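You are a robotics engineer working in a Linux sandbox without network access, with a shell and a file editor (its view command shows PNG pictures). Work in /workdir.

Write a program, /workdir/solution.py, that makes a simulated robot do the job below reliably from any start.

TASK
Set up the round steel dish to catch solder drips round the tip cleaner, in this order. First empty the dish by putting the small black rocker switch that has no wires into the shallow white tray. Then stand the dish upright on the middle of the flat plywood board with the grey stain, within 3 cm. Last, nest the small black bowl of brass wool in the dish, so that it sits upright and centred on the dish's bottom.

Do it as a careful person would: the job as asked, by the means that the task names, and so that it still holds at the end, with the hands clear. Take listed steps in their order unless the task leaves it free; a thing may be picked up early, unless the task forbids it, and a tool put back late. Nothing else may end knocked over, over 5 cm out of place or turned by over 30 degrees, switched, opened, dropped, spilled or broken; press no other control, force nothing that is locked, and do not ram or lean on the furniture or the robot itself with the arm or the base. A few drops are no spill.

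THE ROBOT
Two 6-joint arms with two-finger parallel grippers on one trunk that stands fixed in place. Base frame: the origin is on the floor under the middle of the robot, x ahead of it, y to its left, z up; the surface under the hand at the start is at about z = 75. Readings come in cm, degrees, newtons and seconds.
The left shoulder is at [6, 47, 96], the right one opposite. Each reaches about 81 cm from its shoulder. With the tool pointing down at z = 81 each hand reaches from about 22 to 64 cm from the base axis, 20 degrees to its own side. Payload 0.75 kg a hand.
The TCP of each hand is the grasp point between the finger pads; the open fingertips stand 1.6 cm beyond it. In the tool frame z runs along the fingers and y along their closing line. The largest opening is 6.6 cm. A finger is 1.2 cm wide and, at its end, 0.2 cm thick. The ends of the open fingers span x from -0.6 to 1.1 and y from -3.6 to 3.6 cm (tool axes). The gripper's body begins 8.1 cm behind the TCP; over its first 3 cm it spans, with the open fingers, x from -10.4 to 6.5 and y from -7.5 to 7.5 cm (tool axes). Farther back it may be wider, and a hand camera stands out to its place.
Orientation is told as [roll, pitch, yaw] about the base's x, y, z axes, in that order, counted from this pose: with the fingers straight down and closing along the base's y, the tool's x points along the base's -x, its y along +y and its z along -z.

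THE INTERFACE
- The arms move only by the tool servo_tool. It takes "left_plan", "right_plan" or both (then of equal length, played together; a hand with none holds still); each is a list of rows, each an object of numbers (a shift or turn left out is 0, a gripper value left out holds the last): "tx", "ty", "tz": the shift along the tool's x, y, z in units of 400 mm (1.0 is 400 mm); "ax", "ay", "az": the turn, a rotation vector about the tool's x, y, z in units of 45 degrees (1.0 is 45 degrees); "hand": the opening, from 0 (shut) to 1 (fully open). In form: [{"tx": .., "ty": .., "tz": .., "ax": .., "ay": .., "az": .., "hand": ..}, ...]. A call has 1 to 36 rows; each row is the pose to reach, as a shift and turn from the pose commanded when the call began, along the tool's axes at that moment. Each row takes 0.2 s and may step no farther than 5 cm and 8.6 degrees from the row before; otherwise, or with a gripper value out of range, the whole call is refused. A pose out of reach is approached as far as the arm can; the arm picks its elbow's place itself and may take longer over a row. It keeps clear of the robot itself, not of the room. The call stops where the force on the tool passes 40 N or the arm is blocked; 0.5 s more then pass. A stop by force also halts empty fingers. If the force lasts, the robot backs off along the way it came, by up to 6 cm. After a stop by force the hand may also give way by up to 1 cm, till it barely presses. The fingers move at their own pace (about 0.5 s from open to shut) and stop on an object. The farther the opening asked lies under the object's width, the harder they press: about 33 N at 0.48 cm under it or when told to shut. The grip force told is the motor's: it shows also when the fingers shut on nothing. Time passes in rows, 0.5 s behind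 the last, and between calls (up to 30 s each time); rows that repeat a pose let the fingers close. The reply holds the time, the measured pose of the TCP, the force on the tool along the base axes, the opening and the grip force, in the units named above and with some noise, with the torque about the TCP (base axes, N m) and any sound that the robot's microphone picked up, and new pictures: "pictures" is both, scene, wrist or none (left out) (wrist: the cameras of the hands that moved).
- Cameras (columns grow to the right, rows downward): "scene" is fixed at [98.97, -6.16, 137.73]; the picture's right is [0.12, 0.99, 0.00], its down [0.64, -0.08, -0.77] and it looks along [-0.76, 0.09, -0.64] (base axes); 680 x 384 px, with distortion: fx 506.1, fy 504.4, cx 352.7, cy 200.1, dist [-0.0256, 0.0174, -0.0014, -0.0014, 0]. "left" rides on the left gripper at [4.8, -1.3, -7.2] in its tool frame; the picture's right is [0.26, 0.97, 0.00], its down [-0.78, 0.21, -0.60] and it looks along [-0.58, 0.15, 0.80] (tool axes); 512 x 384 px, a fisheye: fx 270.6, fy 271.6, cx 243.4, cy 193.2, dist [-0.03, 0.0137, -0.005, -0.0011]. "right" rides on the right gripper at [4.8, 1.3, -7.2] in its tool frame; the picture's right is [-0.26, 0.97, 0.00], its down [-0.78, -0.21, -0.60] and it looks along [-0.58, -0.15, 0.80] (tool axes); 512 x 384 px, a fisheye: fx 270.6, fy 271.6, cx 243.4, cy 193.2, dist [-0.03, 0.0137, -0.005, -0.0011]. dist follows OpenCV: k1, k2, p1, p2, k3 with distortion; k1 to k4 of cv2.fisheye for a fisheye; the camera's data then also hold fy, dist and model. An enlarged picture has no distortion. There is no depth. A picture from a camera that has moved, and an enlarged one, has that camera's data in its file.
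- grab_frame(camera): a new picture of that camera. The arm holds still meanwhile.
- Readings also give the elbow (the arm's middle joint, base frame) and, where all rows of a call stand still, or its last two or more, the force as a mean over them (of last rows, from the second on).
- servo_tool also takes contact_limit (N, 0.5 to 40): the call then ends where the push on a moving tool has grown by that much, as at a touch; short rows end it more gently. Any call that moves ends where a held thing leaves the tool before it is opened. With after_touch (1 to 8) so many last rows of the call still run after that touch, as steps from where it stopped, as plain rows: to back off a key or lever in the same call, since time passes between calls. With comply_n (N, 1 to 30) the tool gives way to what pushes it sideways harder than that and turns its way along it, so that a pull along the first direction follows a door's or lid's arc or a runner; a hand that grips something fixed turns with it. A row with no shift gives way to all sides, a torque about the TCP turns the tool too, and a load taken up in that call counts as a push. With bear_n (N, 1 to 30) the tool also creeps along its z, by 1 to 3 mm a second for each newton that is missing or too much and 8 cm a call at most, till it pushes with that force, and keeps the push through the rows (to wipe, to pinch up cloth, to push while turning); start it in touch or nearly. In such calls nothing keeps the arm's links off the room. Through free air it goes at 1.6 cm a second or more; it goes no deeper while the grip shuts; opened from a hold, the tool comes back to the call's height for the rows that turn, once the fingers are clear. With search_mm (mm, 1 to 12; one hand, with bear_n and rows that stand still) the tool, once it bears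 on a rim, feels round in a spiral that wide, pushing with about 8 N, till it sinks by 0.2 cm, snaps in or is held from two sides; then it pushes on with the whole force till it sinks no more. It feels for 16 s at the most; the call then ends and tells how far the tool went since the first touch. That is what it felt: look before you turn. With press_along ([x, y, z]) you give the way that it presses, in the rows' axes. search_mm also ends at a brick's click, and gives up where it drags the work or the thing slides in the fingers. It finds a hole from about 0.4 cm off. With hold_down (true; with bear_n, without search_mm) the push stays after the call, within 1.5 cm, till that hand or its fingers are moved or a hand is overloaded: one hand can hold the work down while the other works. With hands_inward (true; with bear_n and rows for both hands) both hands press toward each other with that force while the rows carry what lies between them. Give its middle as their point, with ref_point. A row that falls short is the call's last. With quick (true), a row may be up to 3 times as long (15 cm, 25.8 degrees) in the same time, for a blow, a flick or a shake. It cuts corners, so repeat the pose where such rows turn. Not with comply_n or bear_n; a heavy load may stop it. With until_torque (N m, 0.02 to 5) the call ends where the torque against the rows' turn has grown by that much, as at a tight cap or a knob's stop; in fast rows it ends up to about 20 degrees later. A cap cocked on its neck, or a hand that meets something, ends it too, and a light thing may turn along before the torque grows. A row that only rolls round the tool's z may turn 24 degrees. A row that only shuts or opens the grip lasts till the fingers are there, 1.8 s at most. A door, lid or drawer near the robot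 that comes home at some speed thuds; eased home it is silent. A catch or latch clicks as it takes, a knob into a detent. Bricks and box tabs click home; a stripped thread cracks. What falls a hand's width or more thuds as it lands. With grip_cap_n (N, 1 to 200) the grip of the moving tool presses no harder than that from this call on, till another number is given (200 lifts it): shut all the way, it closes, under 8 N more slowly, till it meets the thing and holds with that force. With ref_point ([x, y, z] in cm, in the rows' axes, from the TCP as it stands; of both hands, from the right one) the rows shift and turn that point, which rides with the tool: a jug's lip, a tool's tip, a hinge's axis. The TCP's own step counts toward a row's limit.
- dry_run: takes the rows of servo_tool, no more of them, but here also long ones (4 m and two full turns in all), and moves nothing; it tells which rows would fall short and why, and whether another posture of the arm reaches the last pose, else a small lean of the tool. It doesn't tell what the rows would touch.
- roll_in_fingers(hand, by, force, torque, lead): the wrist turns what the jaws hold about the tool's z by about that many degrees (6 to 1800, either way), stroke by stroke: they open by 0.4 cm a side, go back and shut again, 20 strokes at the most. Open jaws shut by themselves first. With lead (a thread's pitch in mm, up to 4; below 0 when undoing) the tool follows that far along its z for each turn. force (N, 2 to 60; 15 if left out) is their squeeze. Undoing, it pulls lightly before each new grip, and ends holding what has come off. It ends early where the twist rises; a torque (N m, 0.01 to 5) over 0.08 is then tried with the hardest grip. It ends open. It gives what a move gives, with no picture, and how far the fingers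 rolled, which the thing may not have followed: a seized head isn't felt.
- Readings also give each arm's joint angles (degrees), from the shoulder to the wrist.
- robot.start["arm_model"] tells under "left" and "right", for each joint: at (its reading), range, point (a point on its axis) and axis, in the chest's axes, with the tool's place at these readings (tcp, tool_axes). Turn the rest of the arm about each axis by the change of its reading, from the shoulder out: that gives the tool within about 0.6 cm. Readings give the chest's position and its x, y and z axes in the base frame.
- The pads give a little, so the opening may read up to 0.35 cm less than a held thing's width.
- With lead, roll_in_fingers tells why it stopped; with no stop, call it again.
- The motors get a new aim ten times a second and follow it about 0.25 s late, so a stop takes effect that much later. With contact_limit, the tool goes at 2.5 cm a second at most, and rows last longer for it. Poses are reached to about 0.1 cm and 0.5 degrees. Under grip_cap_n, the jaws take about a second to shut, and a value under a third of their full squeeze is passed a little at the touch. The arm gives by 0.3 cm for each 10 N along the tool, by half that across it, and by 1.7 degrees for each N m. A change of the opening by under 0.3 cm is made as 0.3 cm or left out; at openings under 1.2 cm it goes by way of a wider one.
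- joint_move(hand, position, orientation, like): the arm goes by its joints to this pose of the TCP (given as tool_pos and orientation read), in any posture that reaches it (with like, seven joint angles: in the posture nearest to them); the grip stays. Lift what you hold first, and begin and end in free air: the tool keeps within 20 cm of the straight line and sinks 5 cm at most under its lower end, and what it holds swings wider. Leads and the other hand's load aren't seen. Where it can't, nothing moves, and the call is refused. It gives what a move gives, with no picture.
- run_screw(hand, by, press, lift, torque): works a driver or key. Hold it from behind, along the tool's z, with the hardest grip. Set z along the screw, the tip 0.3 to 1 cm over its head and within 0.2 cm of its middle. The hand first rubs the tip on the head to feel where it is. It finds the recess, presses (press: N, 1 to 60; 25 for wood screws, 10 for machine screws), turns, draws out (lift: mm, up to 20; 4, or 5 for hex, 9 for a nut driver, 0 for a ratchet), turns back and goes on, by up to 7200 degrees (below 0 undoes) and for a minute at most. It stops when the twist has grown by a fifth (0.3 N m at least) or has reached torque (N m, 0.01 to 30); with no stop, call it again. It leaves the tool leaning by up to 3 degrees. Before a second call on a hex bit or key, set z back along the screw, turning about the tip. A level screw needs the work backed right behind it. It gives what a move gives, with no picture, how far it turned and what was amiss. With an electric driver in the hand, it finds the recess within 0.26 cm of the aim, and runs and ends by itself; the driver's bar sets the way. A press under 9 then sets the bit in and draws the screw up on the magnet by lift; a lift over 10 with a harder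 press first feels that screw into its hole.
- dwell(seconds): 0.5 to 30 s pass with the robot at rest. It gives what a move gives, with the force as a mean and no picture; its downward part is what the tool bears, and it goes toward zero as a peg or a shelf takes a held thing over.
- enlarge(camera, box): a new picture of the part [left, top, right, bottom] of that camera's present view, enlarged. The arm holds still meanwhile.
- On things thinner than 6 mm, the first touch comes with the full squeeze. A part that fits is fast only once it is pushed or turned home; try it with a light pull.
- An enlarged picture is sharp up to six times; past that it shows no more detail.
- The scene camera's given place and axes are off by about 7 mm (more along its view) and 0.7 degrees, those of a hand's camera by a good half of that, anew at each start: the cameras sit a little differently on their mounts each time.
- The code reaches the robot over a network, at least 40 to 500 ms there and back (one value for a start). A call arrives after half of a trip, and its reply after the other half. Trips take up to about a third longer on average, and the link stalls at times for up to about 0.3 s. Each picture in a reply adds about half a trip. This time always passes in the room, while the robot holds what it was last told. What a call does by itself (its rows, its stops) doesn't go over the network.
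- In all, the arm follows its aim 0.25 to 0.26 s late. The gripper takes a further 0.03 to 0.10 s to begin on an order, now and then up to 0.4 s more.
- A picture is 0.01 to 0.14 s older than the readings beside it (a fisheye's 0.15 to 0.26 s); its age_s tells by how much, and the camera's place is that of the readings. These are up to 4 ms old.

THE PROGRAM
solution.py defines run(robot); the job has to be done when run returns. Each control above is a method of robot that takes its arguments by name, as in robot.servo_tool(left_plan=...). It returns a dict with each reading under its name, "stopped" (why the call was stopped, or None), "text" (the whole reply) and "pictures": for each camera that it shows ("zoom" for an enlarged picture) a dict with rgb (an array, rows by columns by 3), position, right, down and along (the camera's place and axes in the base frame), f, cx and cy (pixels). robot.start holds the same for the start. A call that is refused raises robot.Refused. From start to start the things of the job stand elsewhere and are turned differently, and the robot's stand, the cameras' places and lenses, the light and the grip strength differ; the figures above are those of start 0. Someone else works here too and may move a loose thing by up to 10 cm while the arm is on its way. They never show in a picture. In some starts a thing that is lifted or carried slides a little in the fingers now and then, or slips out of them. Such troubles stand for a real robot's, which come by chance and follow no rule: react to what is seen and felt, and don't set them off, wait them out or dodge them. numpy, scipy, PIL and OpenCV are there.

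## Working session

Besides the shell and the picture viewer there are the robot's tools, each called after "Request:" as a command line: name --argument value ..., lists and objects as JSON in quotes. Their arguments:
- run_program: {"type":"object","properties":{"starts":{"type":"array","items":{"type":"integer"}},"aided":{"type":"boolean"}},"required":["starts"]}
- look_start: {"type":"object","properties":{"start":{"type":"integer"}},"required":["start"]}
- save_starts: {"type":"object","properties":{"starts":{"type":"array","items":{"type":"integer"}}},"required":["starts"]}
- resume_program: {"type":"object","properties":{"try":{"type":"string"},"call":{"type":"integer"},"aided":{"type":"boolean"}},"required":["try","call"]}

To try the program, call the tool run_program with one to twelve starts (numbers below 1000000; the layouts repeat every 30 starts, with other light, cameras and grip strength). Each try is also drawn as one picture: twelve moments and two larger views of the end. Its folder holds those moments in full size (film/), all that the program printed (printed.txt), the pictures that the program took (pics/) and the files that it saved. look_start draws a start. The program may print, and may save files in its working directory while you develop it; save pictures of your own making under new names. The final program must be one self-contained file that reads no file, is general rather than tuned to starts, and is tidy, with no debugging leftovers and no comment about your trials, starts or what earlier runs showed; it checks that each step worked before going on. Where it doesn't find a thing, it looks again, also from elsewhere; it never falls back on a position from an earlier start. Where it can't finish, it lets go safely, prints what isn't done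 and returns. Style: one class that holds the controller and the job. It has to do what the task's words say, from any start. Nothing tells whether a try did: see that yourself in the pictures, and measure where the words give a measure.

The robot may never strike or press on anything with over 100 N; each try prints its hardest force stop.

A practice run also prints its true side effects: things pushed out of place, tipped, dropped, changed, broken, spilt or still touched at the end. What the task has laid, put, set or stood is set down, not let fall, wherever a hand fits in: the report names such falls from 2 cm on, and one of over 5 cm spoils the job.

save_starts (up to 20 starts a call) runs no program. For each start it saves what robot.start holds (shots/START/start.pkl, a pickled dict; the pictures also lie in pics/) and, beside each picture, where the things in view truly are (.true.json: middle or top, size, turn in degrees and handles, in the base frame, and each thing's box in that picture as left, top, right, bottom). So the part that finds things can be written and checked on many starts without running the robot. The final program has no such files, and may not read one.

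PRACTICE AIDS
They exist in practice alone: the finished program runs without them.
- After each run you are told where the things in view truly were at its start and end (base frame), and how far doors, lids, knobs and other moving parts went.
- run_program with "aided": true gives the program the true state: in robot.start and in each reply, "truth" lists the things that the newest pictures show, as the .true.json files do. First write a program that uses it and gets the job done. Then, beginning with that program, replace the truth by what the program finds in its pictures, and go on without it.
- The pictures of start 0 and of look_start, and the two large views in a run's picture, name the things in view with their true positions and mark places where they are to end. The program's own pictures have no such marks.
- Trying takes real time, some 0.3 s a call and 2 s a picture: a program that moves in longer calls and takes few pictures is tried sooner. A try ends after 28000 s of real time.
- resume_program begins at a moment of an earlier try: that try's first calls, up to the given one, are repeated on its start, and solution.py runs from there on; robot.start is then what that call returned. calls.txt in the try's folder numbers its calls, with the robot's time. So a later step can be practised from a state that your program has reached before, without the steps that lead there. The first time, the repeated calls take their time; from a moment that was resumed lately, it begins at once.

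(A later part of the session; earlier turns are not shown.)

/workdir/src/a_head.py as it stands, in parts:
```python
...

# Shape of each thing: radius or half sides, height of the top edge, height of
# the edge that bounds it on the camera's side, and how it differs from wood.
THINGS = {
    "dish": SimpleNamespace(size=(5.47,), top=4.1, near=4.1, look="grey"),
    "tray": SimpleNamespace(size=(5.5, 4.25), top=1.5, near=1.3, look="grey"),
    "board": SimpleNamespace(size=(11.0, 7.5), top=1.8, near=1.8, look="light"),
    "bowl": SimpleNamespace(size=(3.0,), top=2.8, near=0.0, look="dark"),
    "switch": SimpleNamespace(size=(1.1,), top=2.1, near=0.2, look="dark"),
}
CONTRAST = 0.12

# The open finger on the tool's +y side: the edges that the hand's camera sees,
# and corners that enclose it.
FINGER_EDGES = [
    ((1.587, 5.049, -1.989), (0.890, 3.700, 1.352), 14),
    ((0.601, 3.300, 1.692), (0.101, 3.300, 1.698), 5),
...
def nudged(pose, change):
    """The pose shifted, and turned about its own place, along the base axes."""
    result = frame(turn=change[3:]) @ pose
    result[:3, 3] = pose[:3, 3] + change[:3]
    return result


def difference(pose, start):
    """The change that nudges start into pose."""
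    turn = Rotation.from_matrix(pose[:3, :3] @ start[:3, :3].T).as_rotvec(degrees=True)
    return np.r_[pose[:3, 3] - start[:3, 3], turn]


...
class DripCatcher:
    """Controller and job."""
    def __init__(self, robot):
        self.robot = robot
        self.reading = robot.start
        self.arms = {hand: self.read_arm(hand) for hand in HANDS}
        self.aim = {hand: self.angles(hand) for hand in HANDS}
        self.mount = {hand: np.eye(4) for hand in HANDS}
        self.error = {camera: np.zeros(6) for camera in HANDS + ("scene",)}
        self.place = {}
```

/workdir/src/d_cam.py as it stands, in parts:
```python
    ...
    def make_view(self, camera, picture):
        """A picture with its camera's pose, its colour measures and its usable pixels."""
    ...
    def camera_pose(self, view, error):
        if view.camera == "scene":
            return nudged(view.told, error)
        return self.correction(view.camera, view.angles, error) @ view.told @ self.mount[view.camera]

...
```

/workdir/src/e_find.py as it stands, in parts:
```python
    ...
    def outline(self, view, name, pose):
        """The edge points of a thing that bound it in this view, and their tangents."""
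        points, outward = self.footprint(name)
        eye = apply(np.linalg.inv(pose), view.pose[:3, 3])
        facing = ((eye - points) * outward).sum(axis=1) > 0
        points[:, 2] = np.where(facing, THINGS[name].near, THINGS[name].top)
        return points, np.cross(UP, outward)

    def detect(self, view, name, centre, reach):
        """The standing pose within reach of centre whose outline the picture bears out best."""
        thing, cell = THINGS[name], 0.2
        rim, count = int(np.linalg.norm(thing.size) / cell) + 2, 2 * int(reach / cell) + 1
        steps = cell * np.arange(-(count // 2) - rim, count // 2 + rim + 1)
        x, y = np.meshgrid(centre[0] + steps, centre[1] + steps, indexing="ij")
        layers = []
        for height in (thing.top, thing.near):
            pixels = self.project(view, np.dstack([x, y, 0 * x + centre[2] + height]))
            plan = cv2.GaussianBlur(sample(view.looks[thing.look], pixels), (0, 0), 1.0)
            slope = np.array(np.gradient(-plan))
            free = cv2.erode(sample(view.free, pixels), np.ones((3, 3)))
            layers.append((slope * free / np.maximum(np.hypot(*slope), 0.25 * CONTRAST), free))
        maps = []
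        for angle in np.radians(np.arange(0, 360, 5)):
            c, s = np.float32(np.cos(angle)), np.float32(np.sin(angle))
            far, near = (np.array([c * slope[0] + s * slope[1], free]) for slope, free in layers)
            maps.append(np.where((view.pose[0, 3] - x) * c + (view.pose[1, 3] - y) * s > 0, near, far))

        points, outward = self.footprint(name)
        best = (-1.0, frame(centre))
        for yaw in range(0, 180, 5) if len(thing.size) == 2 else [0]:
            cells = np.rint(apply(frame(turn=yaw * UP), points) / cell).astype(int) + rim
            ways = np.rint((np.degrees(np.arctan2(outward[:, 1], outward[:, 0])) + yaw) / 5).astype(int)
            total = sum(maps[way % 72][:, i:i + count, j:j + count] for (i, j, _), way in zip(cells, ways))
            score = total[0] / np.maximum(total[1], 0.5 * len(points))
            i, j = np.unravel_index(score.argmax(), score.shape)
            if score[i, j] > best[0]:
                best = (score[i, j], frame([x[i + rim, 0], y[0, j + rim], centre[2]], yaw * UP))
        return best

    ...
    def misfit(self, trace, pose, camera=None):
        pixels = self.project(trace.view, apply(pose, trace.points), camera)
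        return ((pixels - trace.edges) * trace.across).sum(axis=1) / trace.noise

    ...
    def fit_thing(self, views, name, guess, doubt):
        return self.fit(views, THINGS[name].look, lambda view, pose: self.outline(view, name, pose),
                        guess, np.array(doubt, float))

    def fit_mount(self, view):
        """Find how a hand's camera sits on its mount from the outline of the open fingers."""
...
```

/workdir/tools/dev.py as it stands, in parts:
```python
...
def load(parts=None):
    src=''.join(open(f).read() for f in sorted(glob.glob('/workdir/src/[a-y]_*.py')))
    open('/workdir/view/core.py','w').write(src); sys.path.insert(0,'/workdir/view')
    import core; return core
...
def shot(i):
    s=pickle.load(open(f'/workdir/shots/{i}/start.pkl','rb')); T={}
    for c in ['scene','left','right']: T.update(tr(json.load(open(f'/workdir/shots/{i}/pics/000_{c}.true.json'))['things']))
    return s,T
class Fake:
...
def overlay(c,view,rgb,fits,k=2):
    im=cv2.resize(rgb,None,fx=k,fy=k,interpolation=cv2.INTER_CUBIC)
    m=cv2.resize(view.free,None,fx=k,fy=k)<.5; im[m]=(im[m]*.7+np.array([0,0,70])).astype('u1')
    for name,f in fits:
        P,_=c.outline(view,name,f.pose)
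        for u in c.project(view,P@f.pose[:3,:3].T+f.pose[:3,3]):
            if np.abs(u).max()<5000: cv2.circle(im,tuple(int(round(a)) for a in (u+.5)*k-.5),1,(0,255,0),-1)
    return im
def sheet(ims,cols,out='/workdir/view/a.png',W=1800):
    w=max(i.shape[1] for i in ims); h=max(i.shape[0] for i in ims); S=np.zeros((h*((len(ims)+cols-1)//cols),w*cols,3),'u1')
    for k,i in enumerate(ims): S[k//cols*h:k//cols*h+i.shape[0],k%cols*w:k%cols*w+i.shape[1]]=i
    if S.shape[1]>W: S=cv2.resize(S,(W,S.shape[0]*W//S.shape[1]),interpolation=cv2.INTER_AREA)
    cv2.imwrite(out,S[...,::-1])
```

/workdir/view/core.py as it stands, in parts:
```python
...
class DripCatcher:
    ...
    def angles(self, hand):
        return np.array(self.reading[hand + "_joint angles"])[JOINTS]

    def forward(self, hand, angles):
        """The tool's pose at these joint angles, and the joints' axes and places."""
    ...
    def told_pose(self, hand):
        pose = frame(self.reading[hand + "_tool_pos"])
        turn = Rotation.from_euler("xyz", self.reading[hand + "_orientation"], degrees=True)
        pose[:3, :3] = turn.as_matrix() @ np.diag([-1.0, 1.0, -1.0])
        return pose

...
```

View /workdir/view/a.png

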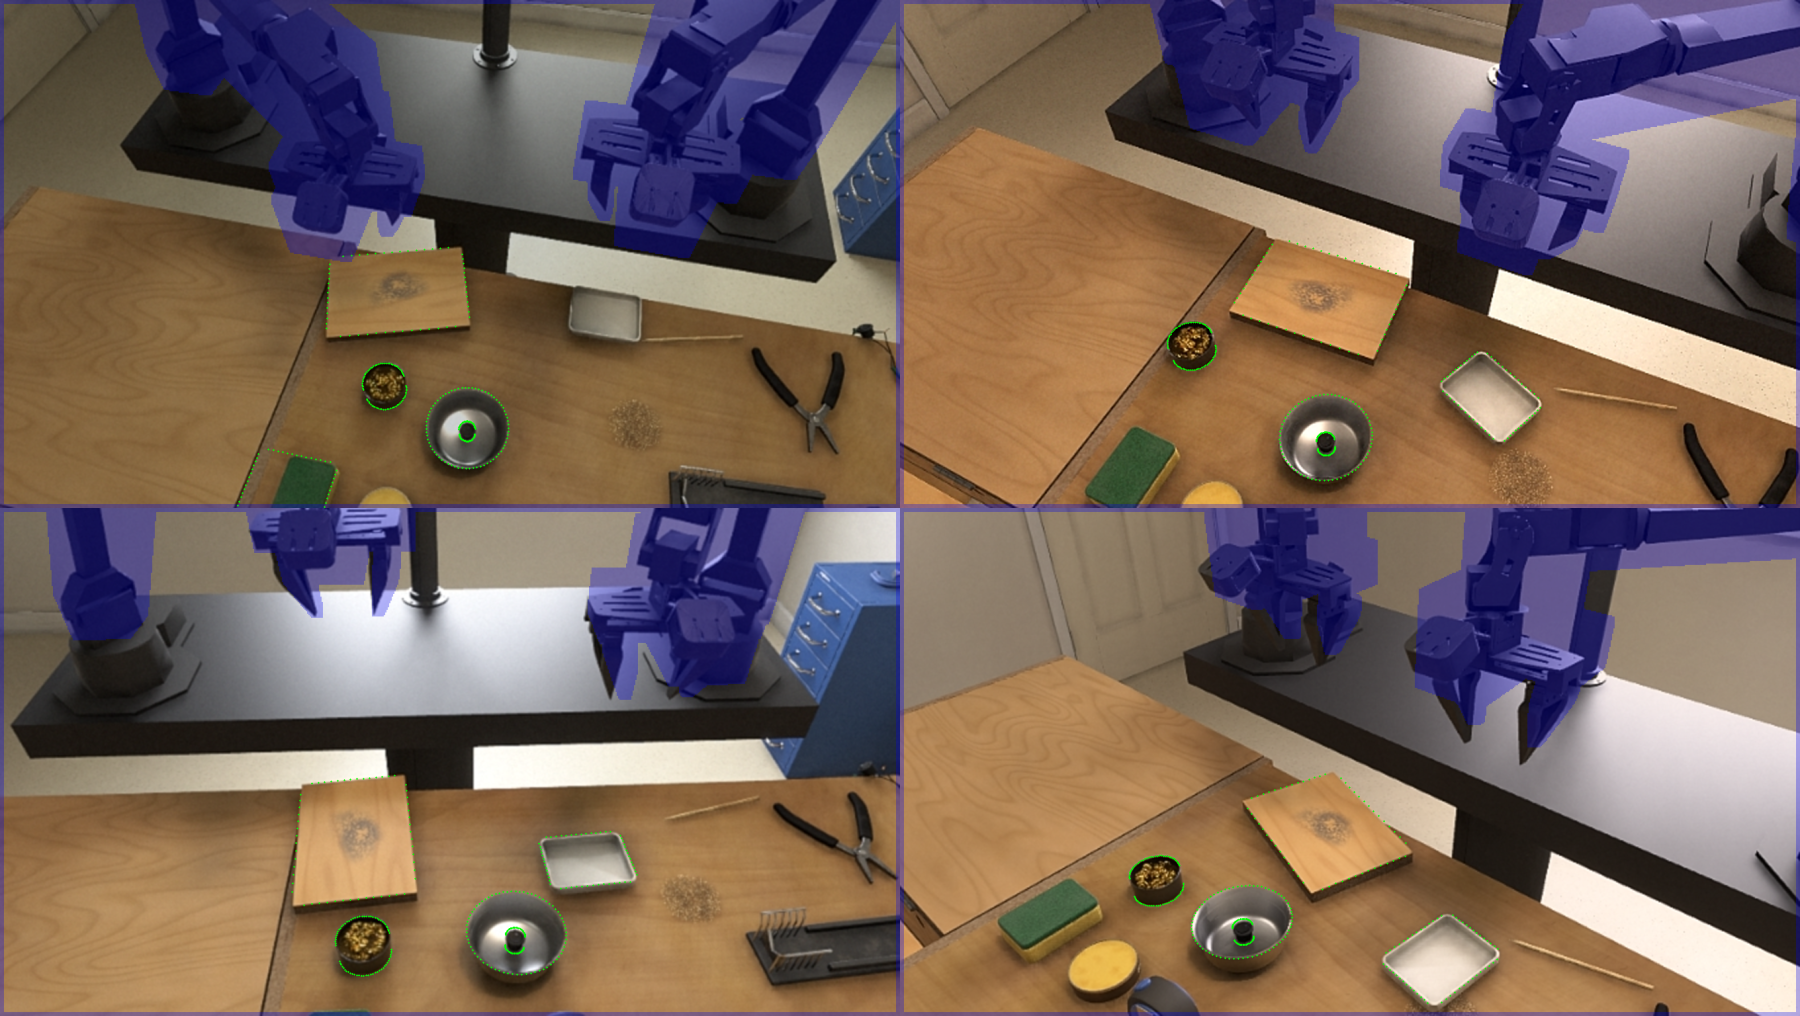

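```bash
cd /workdir; cat > tools/t3.py <<'EOF'
from dev import *
K=load()
for i in (4,8):
    s,log=pickle.load(open(f'/workdir/runs/005_start{i}/log.pkl','rb')); c=K.DripCatcher(Fake(s))
    for h in K.HANDS:
        v=c.make_view(h,s['pictures'][h]); print(h,'start',(np.linalg.inv(c.told_pose(h))@v.told)[:3,3])
    for tag,h,r,last in log[::2]:
        c.reading=last; v=c.make_view(h,r['pictures'][h]); M=np.linalg.inv(c.told_pose(h))@v.told
        print(h,M[:3,3],K.Rotation.from_matrix(M[:3,:3]).as_rotvec(degrees=True),K.difference(c.forward(h,c.angles(h))[0],c.told_pose(h)))
EOF
cd tools; python3 t3.py
```

```text
left start [ 4.8  -1.23 -7.19]
right start [ 4.75  1.33 -7.35]
left [ 4.77 -1.24 -7.2 ] [-31.02 -23.93  72.35] [ 0.01 -0.03  0.   -0.04 -0.03 -0.07]
left [ 4.78 -1.26 -7.21] [-31.04 -23.96  72.37] [-0.02 -0.02 -0.02  0.01  0.06 -0.07]
left [ 4.8  -1.3  -7.17] [-31.14 -23.89  72.39] [ 0.02 -0.05 -0.01 -0.02 -0.09  0.03]
left [ 4.82 -1.24 -7.18] [-31.13 -23.9   72.43] [-0.    0.   -0.01  0.01 -0.03 -0.06]
left [ 4.78 -1.24 -7.21] [-31.09 -24.01  72.35] [ 0.06  0.03 -0.03  0.03 -0.02  0.09]
left [ 4.77 -1.24 -7.2 ] [-31.02 -23.92  72.32] [ 0.04 -0.   -0.01  0.04  0.04  0.  ]
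right [ 4.75  1.31 -7.39] [-25.68 -33.26 100.82] [ 0.06 -0.03  0.03  0.04 -0.03 -0.05]
right [ 4.74  1.35 -7.37] [-25.63 -33.22 100.76] [ 0.01 -0.02  0.01  0.02  0.05 -0.01]
right [ 4.72  1.32 -7.38] [-25.81 -33.36 100.71] [ 0.02  0.03  0.07  0.08 -0.07  0.04]
right [ 4.75  1.33 -7.37] [-25.65 -33.32 100.78] [-0.    0.01  0.04  0.07 -0.06 -0.08]
right [ 4.72  1.34 -7.37] [-25.72 -33.24 100.75] [-0.    0.03  0.03  0.04 -0.04  0.06]
left start [ 4.8  -1.24 -7.2 ]
right start [ 4.71  1.33 -7.34]
left [ 4.79 -1.23 -7.2 ] [-31.05 -23.98  72.49] [ 0.01  0.02 -0.07  0.04  0.03 -0.05]
left [ 4.82 -1.25 -7.21] [-31.1  -23.98  72.47] [-0.04  0.    0.02 -0.01 -0.06 -0.05]
left [ 4.79 -1.23 -7.22] [-31.14 -23.96  72.5 ] [-0.02 -0.01 -0.02  0.03  0.02 -0.07]
left [ 4.77 -1.27 -7.21] [-31.07 -23.91  72.45] [ 0.01 -0.   -0.    0.02  0.04  0.1 ]
left [ 4.78 -1.22 -7.18] [-31.03 -24.05  72.46] [ 0.03  0.02  0.   -0.03 -0.02 -0.01]
left [ 4.81 -1.23 -7.22] [-31.09 -24.01  72.5 ] [-0.03 -0.02  0.04 -0.03 -0.04 -0.11]
right [ 4.7   1.32 -7.38] [-25.66 -33.27 100.82] [-0.02  0.01  0.02 -0.04  0.02  0.05]
right [ 4.73  1.34 -7.39] [-25.61 -33.34 100.83] [ 0.02  0.    0.09  0.04 -0.09 -0.02]
right [ 4.74  1.34 -7.38] [-25.81 -33.35 100.87] [ 0.03 -0.05  0.03  0.   -0.01 -0.02]
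right [ 4.74  1.33 -7.37] [-25.68 -33.35 100.81] [-0.02  0.02  0.04  0.01 -0.06  0.1 ]
right [ 4.75  1.31 -7.37] [-25.61 -33.35 100.8 ] [-0.02  0.02  0.04  0.05 -0.04  0.03]
```

```bash
cd /workdir; python3 - <<'EOF'
p='src/a_head.py'; s=open(p).read()
s=s.replace('''# Shape of each thing: radius or half sides, height of the top edge, height of
# the edge that bounds it on the camera's side, and how it differs from wood.''','''# Each thing's radius or half sides, the height of its top edge and of the edge
# that bounds it on the camera's side, how it differs from the wooden table, and
# the least level of that measure just inside its outline.''')
s=s.replace('near=4.1, look="grey")','near=4.1, look="grey", level=0.1)').replace('near=1.3, look="grey")','near=1.3, look="grey", level=0.3)')
s=s.replace('look="light")','look="light", level=0.8)').replace('near=0.0, look="dark")','near=0.0, look="dark", level=-0.6)').replace('near=0.2, look="dark")','near=0.2, look="dark", level=-0.45)')
s=s.replace('''        self.place = {}
''','''        self.place = {}
        self.sightings = []
''')
s=s.replace('''CONTRAST = 0.12
''','''CONTRAST = 0.12

# How far the joints' zeros and the scene camera's pose may be off.
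JOINT_DOUBT = np.array([1.2, 0.5, 0.5, 3.0, 1.0, 3.0])
SCENE_DOUBT = np.array([1.0, 1.0, 1.0, 0.7, 0.7, 0.7])
''')
open(p,'w').write(s)
p='src/e_find.py'; s=open(p).read()
s=s.replace('''            slope = np.array(np.gradient(-plan))
''','''            slope = np.array(np.gradient(-plan)) * (cv2.dilate(plan, np.ones((5, 5))) > thing.level)
''')
s=s.replace("np.maximum(total[1], 0.5 * len(points))","(np.maximum(total[1], 0.4 * len(points)) + 0.1 * len(points)) * 1.1")
s+='''    def calibrate(self):
        """Adjust the joints' zeros and the scene camera's pose till all sightings agree."""
        cameras = list(self.error)
        things = list({id(place): place for place, _ in self.sightings}.values())
        views = {id(trace.view): trace.view for _, trace in self.sightings}
        doubt = np.r_[JOINT_DOUBT, JOINT_DOUBT, SCENE_DOUBT, np.tile([5.0, 5.0, 20.0], len(things))]

        def unpack(values):
            changes = values[18:].reshape(-1, 3)
            return (dict(zip(cameras, values[:18].reshape(3, 6))),
                    {id(p): nudged(p, np.r_[c[:2], 0, 0, 0, c[2]]) for p, c in zip(things, changes)})

        def residuals(values):
            errors, poses = unpack(values)
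            eyes = {key: self.camera_pose(view, errors[view.camera]) for key, view in views.items()}
            edges = [self.misfit(trace, poses[id(place)], eyes[id(trace.view)])
                     for place, trace in self.sightings]
            return np.r_[np.concatenate(edges), values / doubt]

        values = np.r_[np.concatenate(list(self.error.values())), np.zeros(3 * len(things))]
        for loss, scale in (("soft_l1", 10.0), ("cauchy", 2.0)):
            result = least_squares(residuals, values, loss=loss, f_scale=scale, x_scale=doubt,
                                   ftol=1e-3, max_nfev=20)
            values = result.x
        self.error, poses = unpack(values)
        for place in things:
            place[:] = poses[id(place)]
        return result

'''
open(p,'w').write(s)
EOF
cat > tools/t4.py <<'EOF'
from dev import *
K=load(); ims=[]
for i in (4,8):
    s,log=pickle.load(open(f'/workdir/runs/005_start{i}/log.pkl','rb')); c=K.DripCatcher(Fake(s)); T=shot(i)[1]
    for h in K.HANDS: c.fit_mount(c.make_view(h,s['pictures'][h]))
    v=c.make_view('scene',s['pictures']['scene']); N=['dish','tray','board','bowl']
    for n in N:
        sc,p=c.detect(v,n,[45,2,75],32); f=c.fit_thing([v],n,p,[2,2,.3,1,1,10]); c.place[n]=p; c.sightings.append((p,f.traces[0]))
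    S0=list(c.sightings); SS=[]
    for tag,h,r,last in log:
        c.reading=last; v=c.make_view(h,r['pictures'][h]); out=h; F=[]; S=[]
        for n in N:
            sc,p=c.detect(v,n,c.place[n][:3,3],5); f=c.fit_thing([v],n,p,[2,2,2,4,4,10])
            ok=sc>.6 and f.support>.6 and f.seen>.35
            out+=' | %s %.2f %.2f %.2f %s'%(n,sc,f.seen,f.support,'*' if ok else ' ')
            if ok: S.append((c.place[n],f.traces[0])); F.append((n,f))
        print(out); SS.append(S)
        if i==8 and len(ims)<6: ims.append(overlay(c,v,r['pictures'][h]['rgb'],F))
    for sel in (range(22),[0,11],[0,3,11,16],[2,4,13,17],[5,6,7,12,16,18]):
        c.sightings=S0+sum((SS[k] for k in sel),[]); c.error={k:np.zeros(6) for k in c.error}; t0=time.time(); o=c.calibrate()
        print(c.error,'med %.2f'%np.median(np.abs(o.fun)),'%.1fs'%(time.time()-t0),*[c.place[n][:2,3]-T[n]['centre'][:2] for n in N])
sheet(ims,3)
EOF
cd tools; python3 t4.py
```

```text
left | dish 0.98 0.90 1.00 * | tray 0.93 0.55 1.00 * | board 0.87 0.59 1.00 * | bowl 1.00 1.00 1.00 *
left | dish 0.93 0.58 1.00 * | tray 0.92 0.52 1.00 * | board 0.93 0.55 1.00 * | bowl 1.00 1.00 1.00 *
left | dish 0.98 0.88 1.00 * | tray 0.00 0.00 0.00   | board 0.91 0.54 1.00 * | bowl 1.00 1.00 1.00 *
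left | dish 0.99 1.00 1.00 * | tray 0.00 0.00 0.00   | board 0.79 0.54 0.80 * | bowl 0.85 0.19 0.49  
left | dish 0.95 0.68 1.00 * | tray 0.93 1.00 1.00 * | board 0.54 0.21 0.54   | bowl 0.92 0.50 1.00 *
left | dish 0.96 0.72 1.00 * | tray 0.54 0.46 0.50   | board 0.55 0.23 0.58   | bowl 1.00 1.00 1.00 *
left | dish 0.99 1.00 0.97 * | tray 1.00 1.00 1.00 * | board 0.79 0.34 0.85   | bowl 0.88 0.40 1.00 *
left | dish 0.91 0.47 1.00 * | tray 0.89 0.45 1.00 * | board 0.81 0.62 1.00 * | bowl 0.99 1.00 1.00 *
left | dish 0.99 1.00 0.99 * | tray 0.54 0.30 0.76   | board 0.67 0.29 0.71   | bowl 0.99 1.00 0.90 *
left | dish 0.94 0.62 1.00 * | tray 0.88 0.41 1.00 * | board 0.75 0.75 1.00 * | bowl 0.96 0.68 1.00 *
left | dish 0.98 0.89 1.00 * | tray 0.93 0.55 1.00 * | board 0.82 0.61 1.00 * | bowl 1.00 1.00 1.00 *
right | dish 0.99 1.00 1.00 * | tray 0.00 0.48 0.00   | board 0.92 0.50 1.00 * | bowl 1.00 1.00 0.99 *
right | dish 0.99 1.00 1.00 * | tray 0.00 0.21 0.00   | board 0.90 0.46 1.00 * | bowl 0.91 0.50 1.00 *
right | dish 1.00 1.00 1.00 * | tray 0.79 0.50 1.00 * | board 0.36 0.36 0.18   | bowl 1.00 1.00 0.99 *
right | dish 0.95 0.62 0.98 * | tray 0.74 1.00 0.86 * | board 0.67 0.30 0.76   | bowl 0.98 0.86 1.00 *
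right | dish 1.00 1.00 1.00 * | tray 0.76 0.45 1.00 * | board 0.63 0.27 0.67   | bowl 0.99 0.88 0.98 *
right | dish 0.99 1.00 0.99 * | tray 0.76 0.55 1.00 * | board 0.93 0.54 0.97 * | bowl 0.41 0.36 0.28  
right | dish 0.92 0.53 1.00 * | tray 0.79 0.71 0.90 * | board 0.89 0.45 1.00 * | bowl 0.98 0.83 1.00 *
right | dish 0.88 0.68 0.94 * | tray 0.77 0.41 1.00 * | board 0.93 0.59 1.00 * | bowl 1.00 1.00 1.00 *
right | dish 0.92 0.61 1.00 * | tray 0.30 0.32 0.27   | board 0.38 0.39 0.31   | bowl 0.98 0.82 0.98 *
right | dish 0.95 0.62 1.00 * | tray 0.92 0.52 1.00 * | board 0.89 0.43 1.00 * | bowl 1.00 1.00 1.00 *
right | dish 0.99 1.00 1.00 * | tray 0.00 0.48 0.00   | board 0.92 0.50 1.00 * | bowl 0.99 0.92 0.94 *
{'left': array([-0.27, -0.13, -0.33,  1.2 ,  0.14, -1.7 ]), 'right': array([ 1.15,  0.26, -0.16, -3.55, -0.51,  3.17]), 'scene': array([ 0.45, -0.1 , -0.58,  0.4 , -0.69,  0.55])} med 0.82 6.3s [-0.06 -0.12] [ 0.05 -0.11] [ 0.03 -0.11] [ 0.05 -0.12]
{'left': array([-0.21, -0.07, -0.11,  1.43, -0.25, -1.96]), 'right': array([ 0.47,  0.01, -0.02, -2.5 , -0.17,  2.59]), 'scene': array([-0.27, -0.44, -0.57,  0.4 , -1.02,  0.43])} med 0.56 0.9s [-0.28 -0.34] [-0.07 -0.4 ] [-0.15 -0.25] [-0.24 -0.34]
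{'left': array([ 0.37, -0.08, -0.22,  0.92, -0.03, -0.64]), 'right': array([ 1.25,  0.08,  0.36, -3.6 , -0.71,  2.95]), 'scene': array([-0.17, -0.42, -0.69,  0.64, -0.8 ,  0.88])} med 0.63 0.8s [-0.31 -0.23] [-0.29 -0.42] [-0.08 -0.31] [-0.17 -0.19]
{'left': array([-0.14,  0.46, -1.2 ,  1.18,  0.57, -1.33]), 'right': array([ 1.09,  0.29, -0.21, -3.69, -0.35,  3.38]), 'scene': array([ 0.02, -0.74, -0.3 ,  0.76, -1.  ,  0.62])} med 0.60 1.2s [-0.04 -0.33] [-0.   -0.37] [ 0.1  -0.26] [ 0.07 -0.31]
{'left': array([-0.22, -0.03, -0.5 ,  1.45,  0.13, -1.82]), 'right': array([ 1.13,  0.09,  0.11, -3.75, -0.43,  3.36]), 'scene': array([ 0.3 , -1.08, -0.13,  0.92, -0.89,  0.42])} med 0.75 1.9s [-0.03 -0.37] [-0.01 -0.32] [ 0.03 -0.29] [ 0.08 -0.41]
left | dish 0.99 1.00 1.00 * | tray 0.97 0.77 1.00 * | board 0.87 0.48 1.00 * | bowl 1.00 1.00 1.00 *
left | dish 0.99 1.00 1.00 * | tray 0.96 0.73 1.00 * | board 0.88 0.39 0.98 * | bowl 1.00 1.00 1.00 *
left | dish 1.00 1.00 1.00 * | tray 0.19 0.25 0.09   | board 0.53 0.45 0.68   | bowl 0.97 0.79 1.00 *
left | dish 0.97 0.79 1.00 * | tray 0.92 0.54 1.00 * | board 0.74 0.66 1.00 * | bowl 0.91 0.49 1.00 *
left | dish 0.95 0.65 1.00 * | tray 1.00 1.00 1.00 * | board 0.60 0.27 0.67   | bowl 0.98 0.83 1.00 *
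left | dish 0.97 0.75 1.00 * | tray 0.96 0.71 0.97 * | board 0.56 0.38 0.31   | bowl 0.99 0.93 1.00 *
left | dish 0.89 0.76 0.98 * | tray 0.99 0.95 0.98 * | board 0.67 0.27 0.67   | bowl 0.06 0.42 0.33  
left | dish 0.91 0.50 1.00 * | tray 0.98 0.86 1.00 * | board 0.79 0.55 0.84 * | bowl 0.99 1.00 1.00 *
left | dish 0.97 1.00 0.99 * | tray 0.90 0.73 1.00 * | board 0.48 0.32 0.27   | bowl 0.99 1.00 0.97 *
left | dish 0.87 0.65 0.96 * | tray 0.93 0.59 1.00 * | board 0.90 0.73 1.00 * | bowl 1.00 1.00 1.00 *
left | dish 0.99 1.00 1.00 * | tray 0.97 0.77 1.00 * | board 0.88 0.48 1.00 * | bowl 1.00 1.00 0.97 *
right | dish 1.00 1.00 1.00 * | tray 0.12 0.00 0.00   | board 0.92 0.50 1.00 * | bowl 0.99 0.89 1.00 *
right | dish 0.92 0.71 0.98 * | tray 0.82 0.34 0.85   | board 0.91 0.52 1.00 * | bowl 0.97 0.82 1.00 *
right | dish 0.99 0.99 1.00 * | tray 0.78 0.68 0.97 * | board 0.30 0.32 0.18   | bowl 1.00 1.00 1.00 *
right | dish 1.00 1.00 1.00 * | tray 0.77 0.77 1.00 * | board 0.65 0.29 0.71   | bowl 1.00 1.00 1.00 *
right | dish 0.98 0.89 1.00 * | tray 0.72 0.61 1.00 * | board 0.43 0.18 0.45   | bowl 1.00 1.00 1.00 *
right | dish 0.94 0.60 1.00 * | tray 0.77 0.68 1.00 * | board 0.67 0.27 0.67   | bowl 0.00 0.00 0.00  
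right | dish 0.88 0.40 1.00 * | tray 0.74 1.00 0.93 * | board 0.93 0.54 0.97 * | bowl 1.00 1.00 1.00 *
right | dish 0.82 1.00 0.94 * | tray 0.66 0.34 0.85   | board 0.94 0.61 1.00 * | bowl 0.93 0.57 1.00 *
right | dish 0.95 0.65 1.00 * | tray 0.60 0.32 0.58   | board 0.71 0.29 0.71   | bowl 1.00 1.00 0.97 *
right | dish 0.97 0.74 1.00 * | tray 0.71 0.84 0.77 * | board 0.90 0.43 1.00 * | bowl 0.96 0.72 1.00 *
right | dish 1.00 1.00 1.00 * | tray 0.55 0.00 0.00   | board 0.92 0.50 1.00 * | bowl 0.99 0.93 1.00 *
{'left': array([ 1.54,  0.21, -0.13, -3.71, -0.75, -0.49]), 'right': array([ 1.37,  0.35, -0.25, -3.61, -0.62,  3.27]), 'scene': array([-0.59,  0.14, -0.93,  0.16, -0.22, -0.15])} med 0.76 8.6s [-0.22 -0.03] [-0.12 -0.03] [-0.11 -0.04] [-0.09 -0.06]
{'left': array([ 2.05,  0.27, -0.07, -4.03, -0.74, -0.24]), 'right': array([ 0.75,  0.05, -0.07, -2.33, -0.45,  2.83]), 'scene': array([-1.15,  0.42, -1.51, -0.31, -0.32, -0.28])} med 0.55 1.3s [-0.49 -0.09] [-0.29 -0.12] [-0.38  0.01] [-0.51 -0.1 ]
{'left': array([ 2.  ,  0.44, -0.35, -3.73, -0.57,  0.51]), 'right': array([ 1.68,  0.18,  0.37, -3.89, -0.93,  3.05]), 'scene': array([-1.66,  1.2 , -1.56, -0.52, -0.36,  0.7 ])} med 0.59 0.9s [-0.48 -0.06] [-0.48 -0.3 ] [-0.21 -0.28] [-0.28 -0.08]
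{'left': array([ 1.55,  1.44, -2.26, -3.41,  0.55, -0.27]), 'right': array([ 1.2 ,  0.35, -0.17, -3.81, -0.56,  3.21]), 'scene': array([-1.22,  0.53, -0.97, -0.16, -0.55,  0.39])} med 0.55 1.1s [-0.1  -0.34] [-0.13 -0.38] [ 0.12 -0.37] [ 0.06 -0.31]
{'left': array([ 1.67,  0.36, -0.37, -3.61, -0.75, -0.77]), 'right': array([ 1.48,  0.22, -0.02, -3.92, -0.41,  3.9 ]), 'scene': array([-0.95,  0.13, -0.84, -0.12, -0.56, -0.28])} med 0.69 2.5s [-0.25 -0.35] [-0.08 -0.29] [-0.18 -0.25] [-0.16 -0.44]
```

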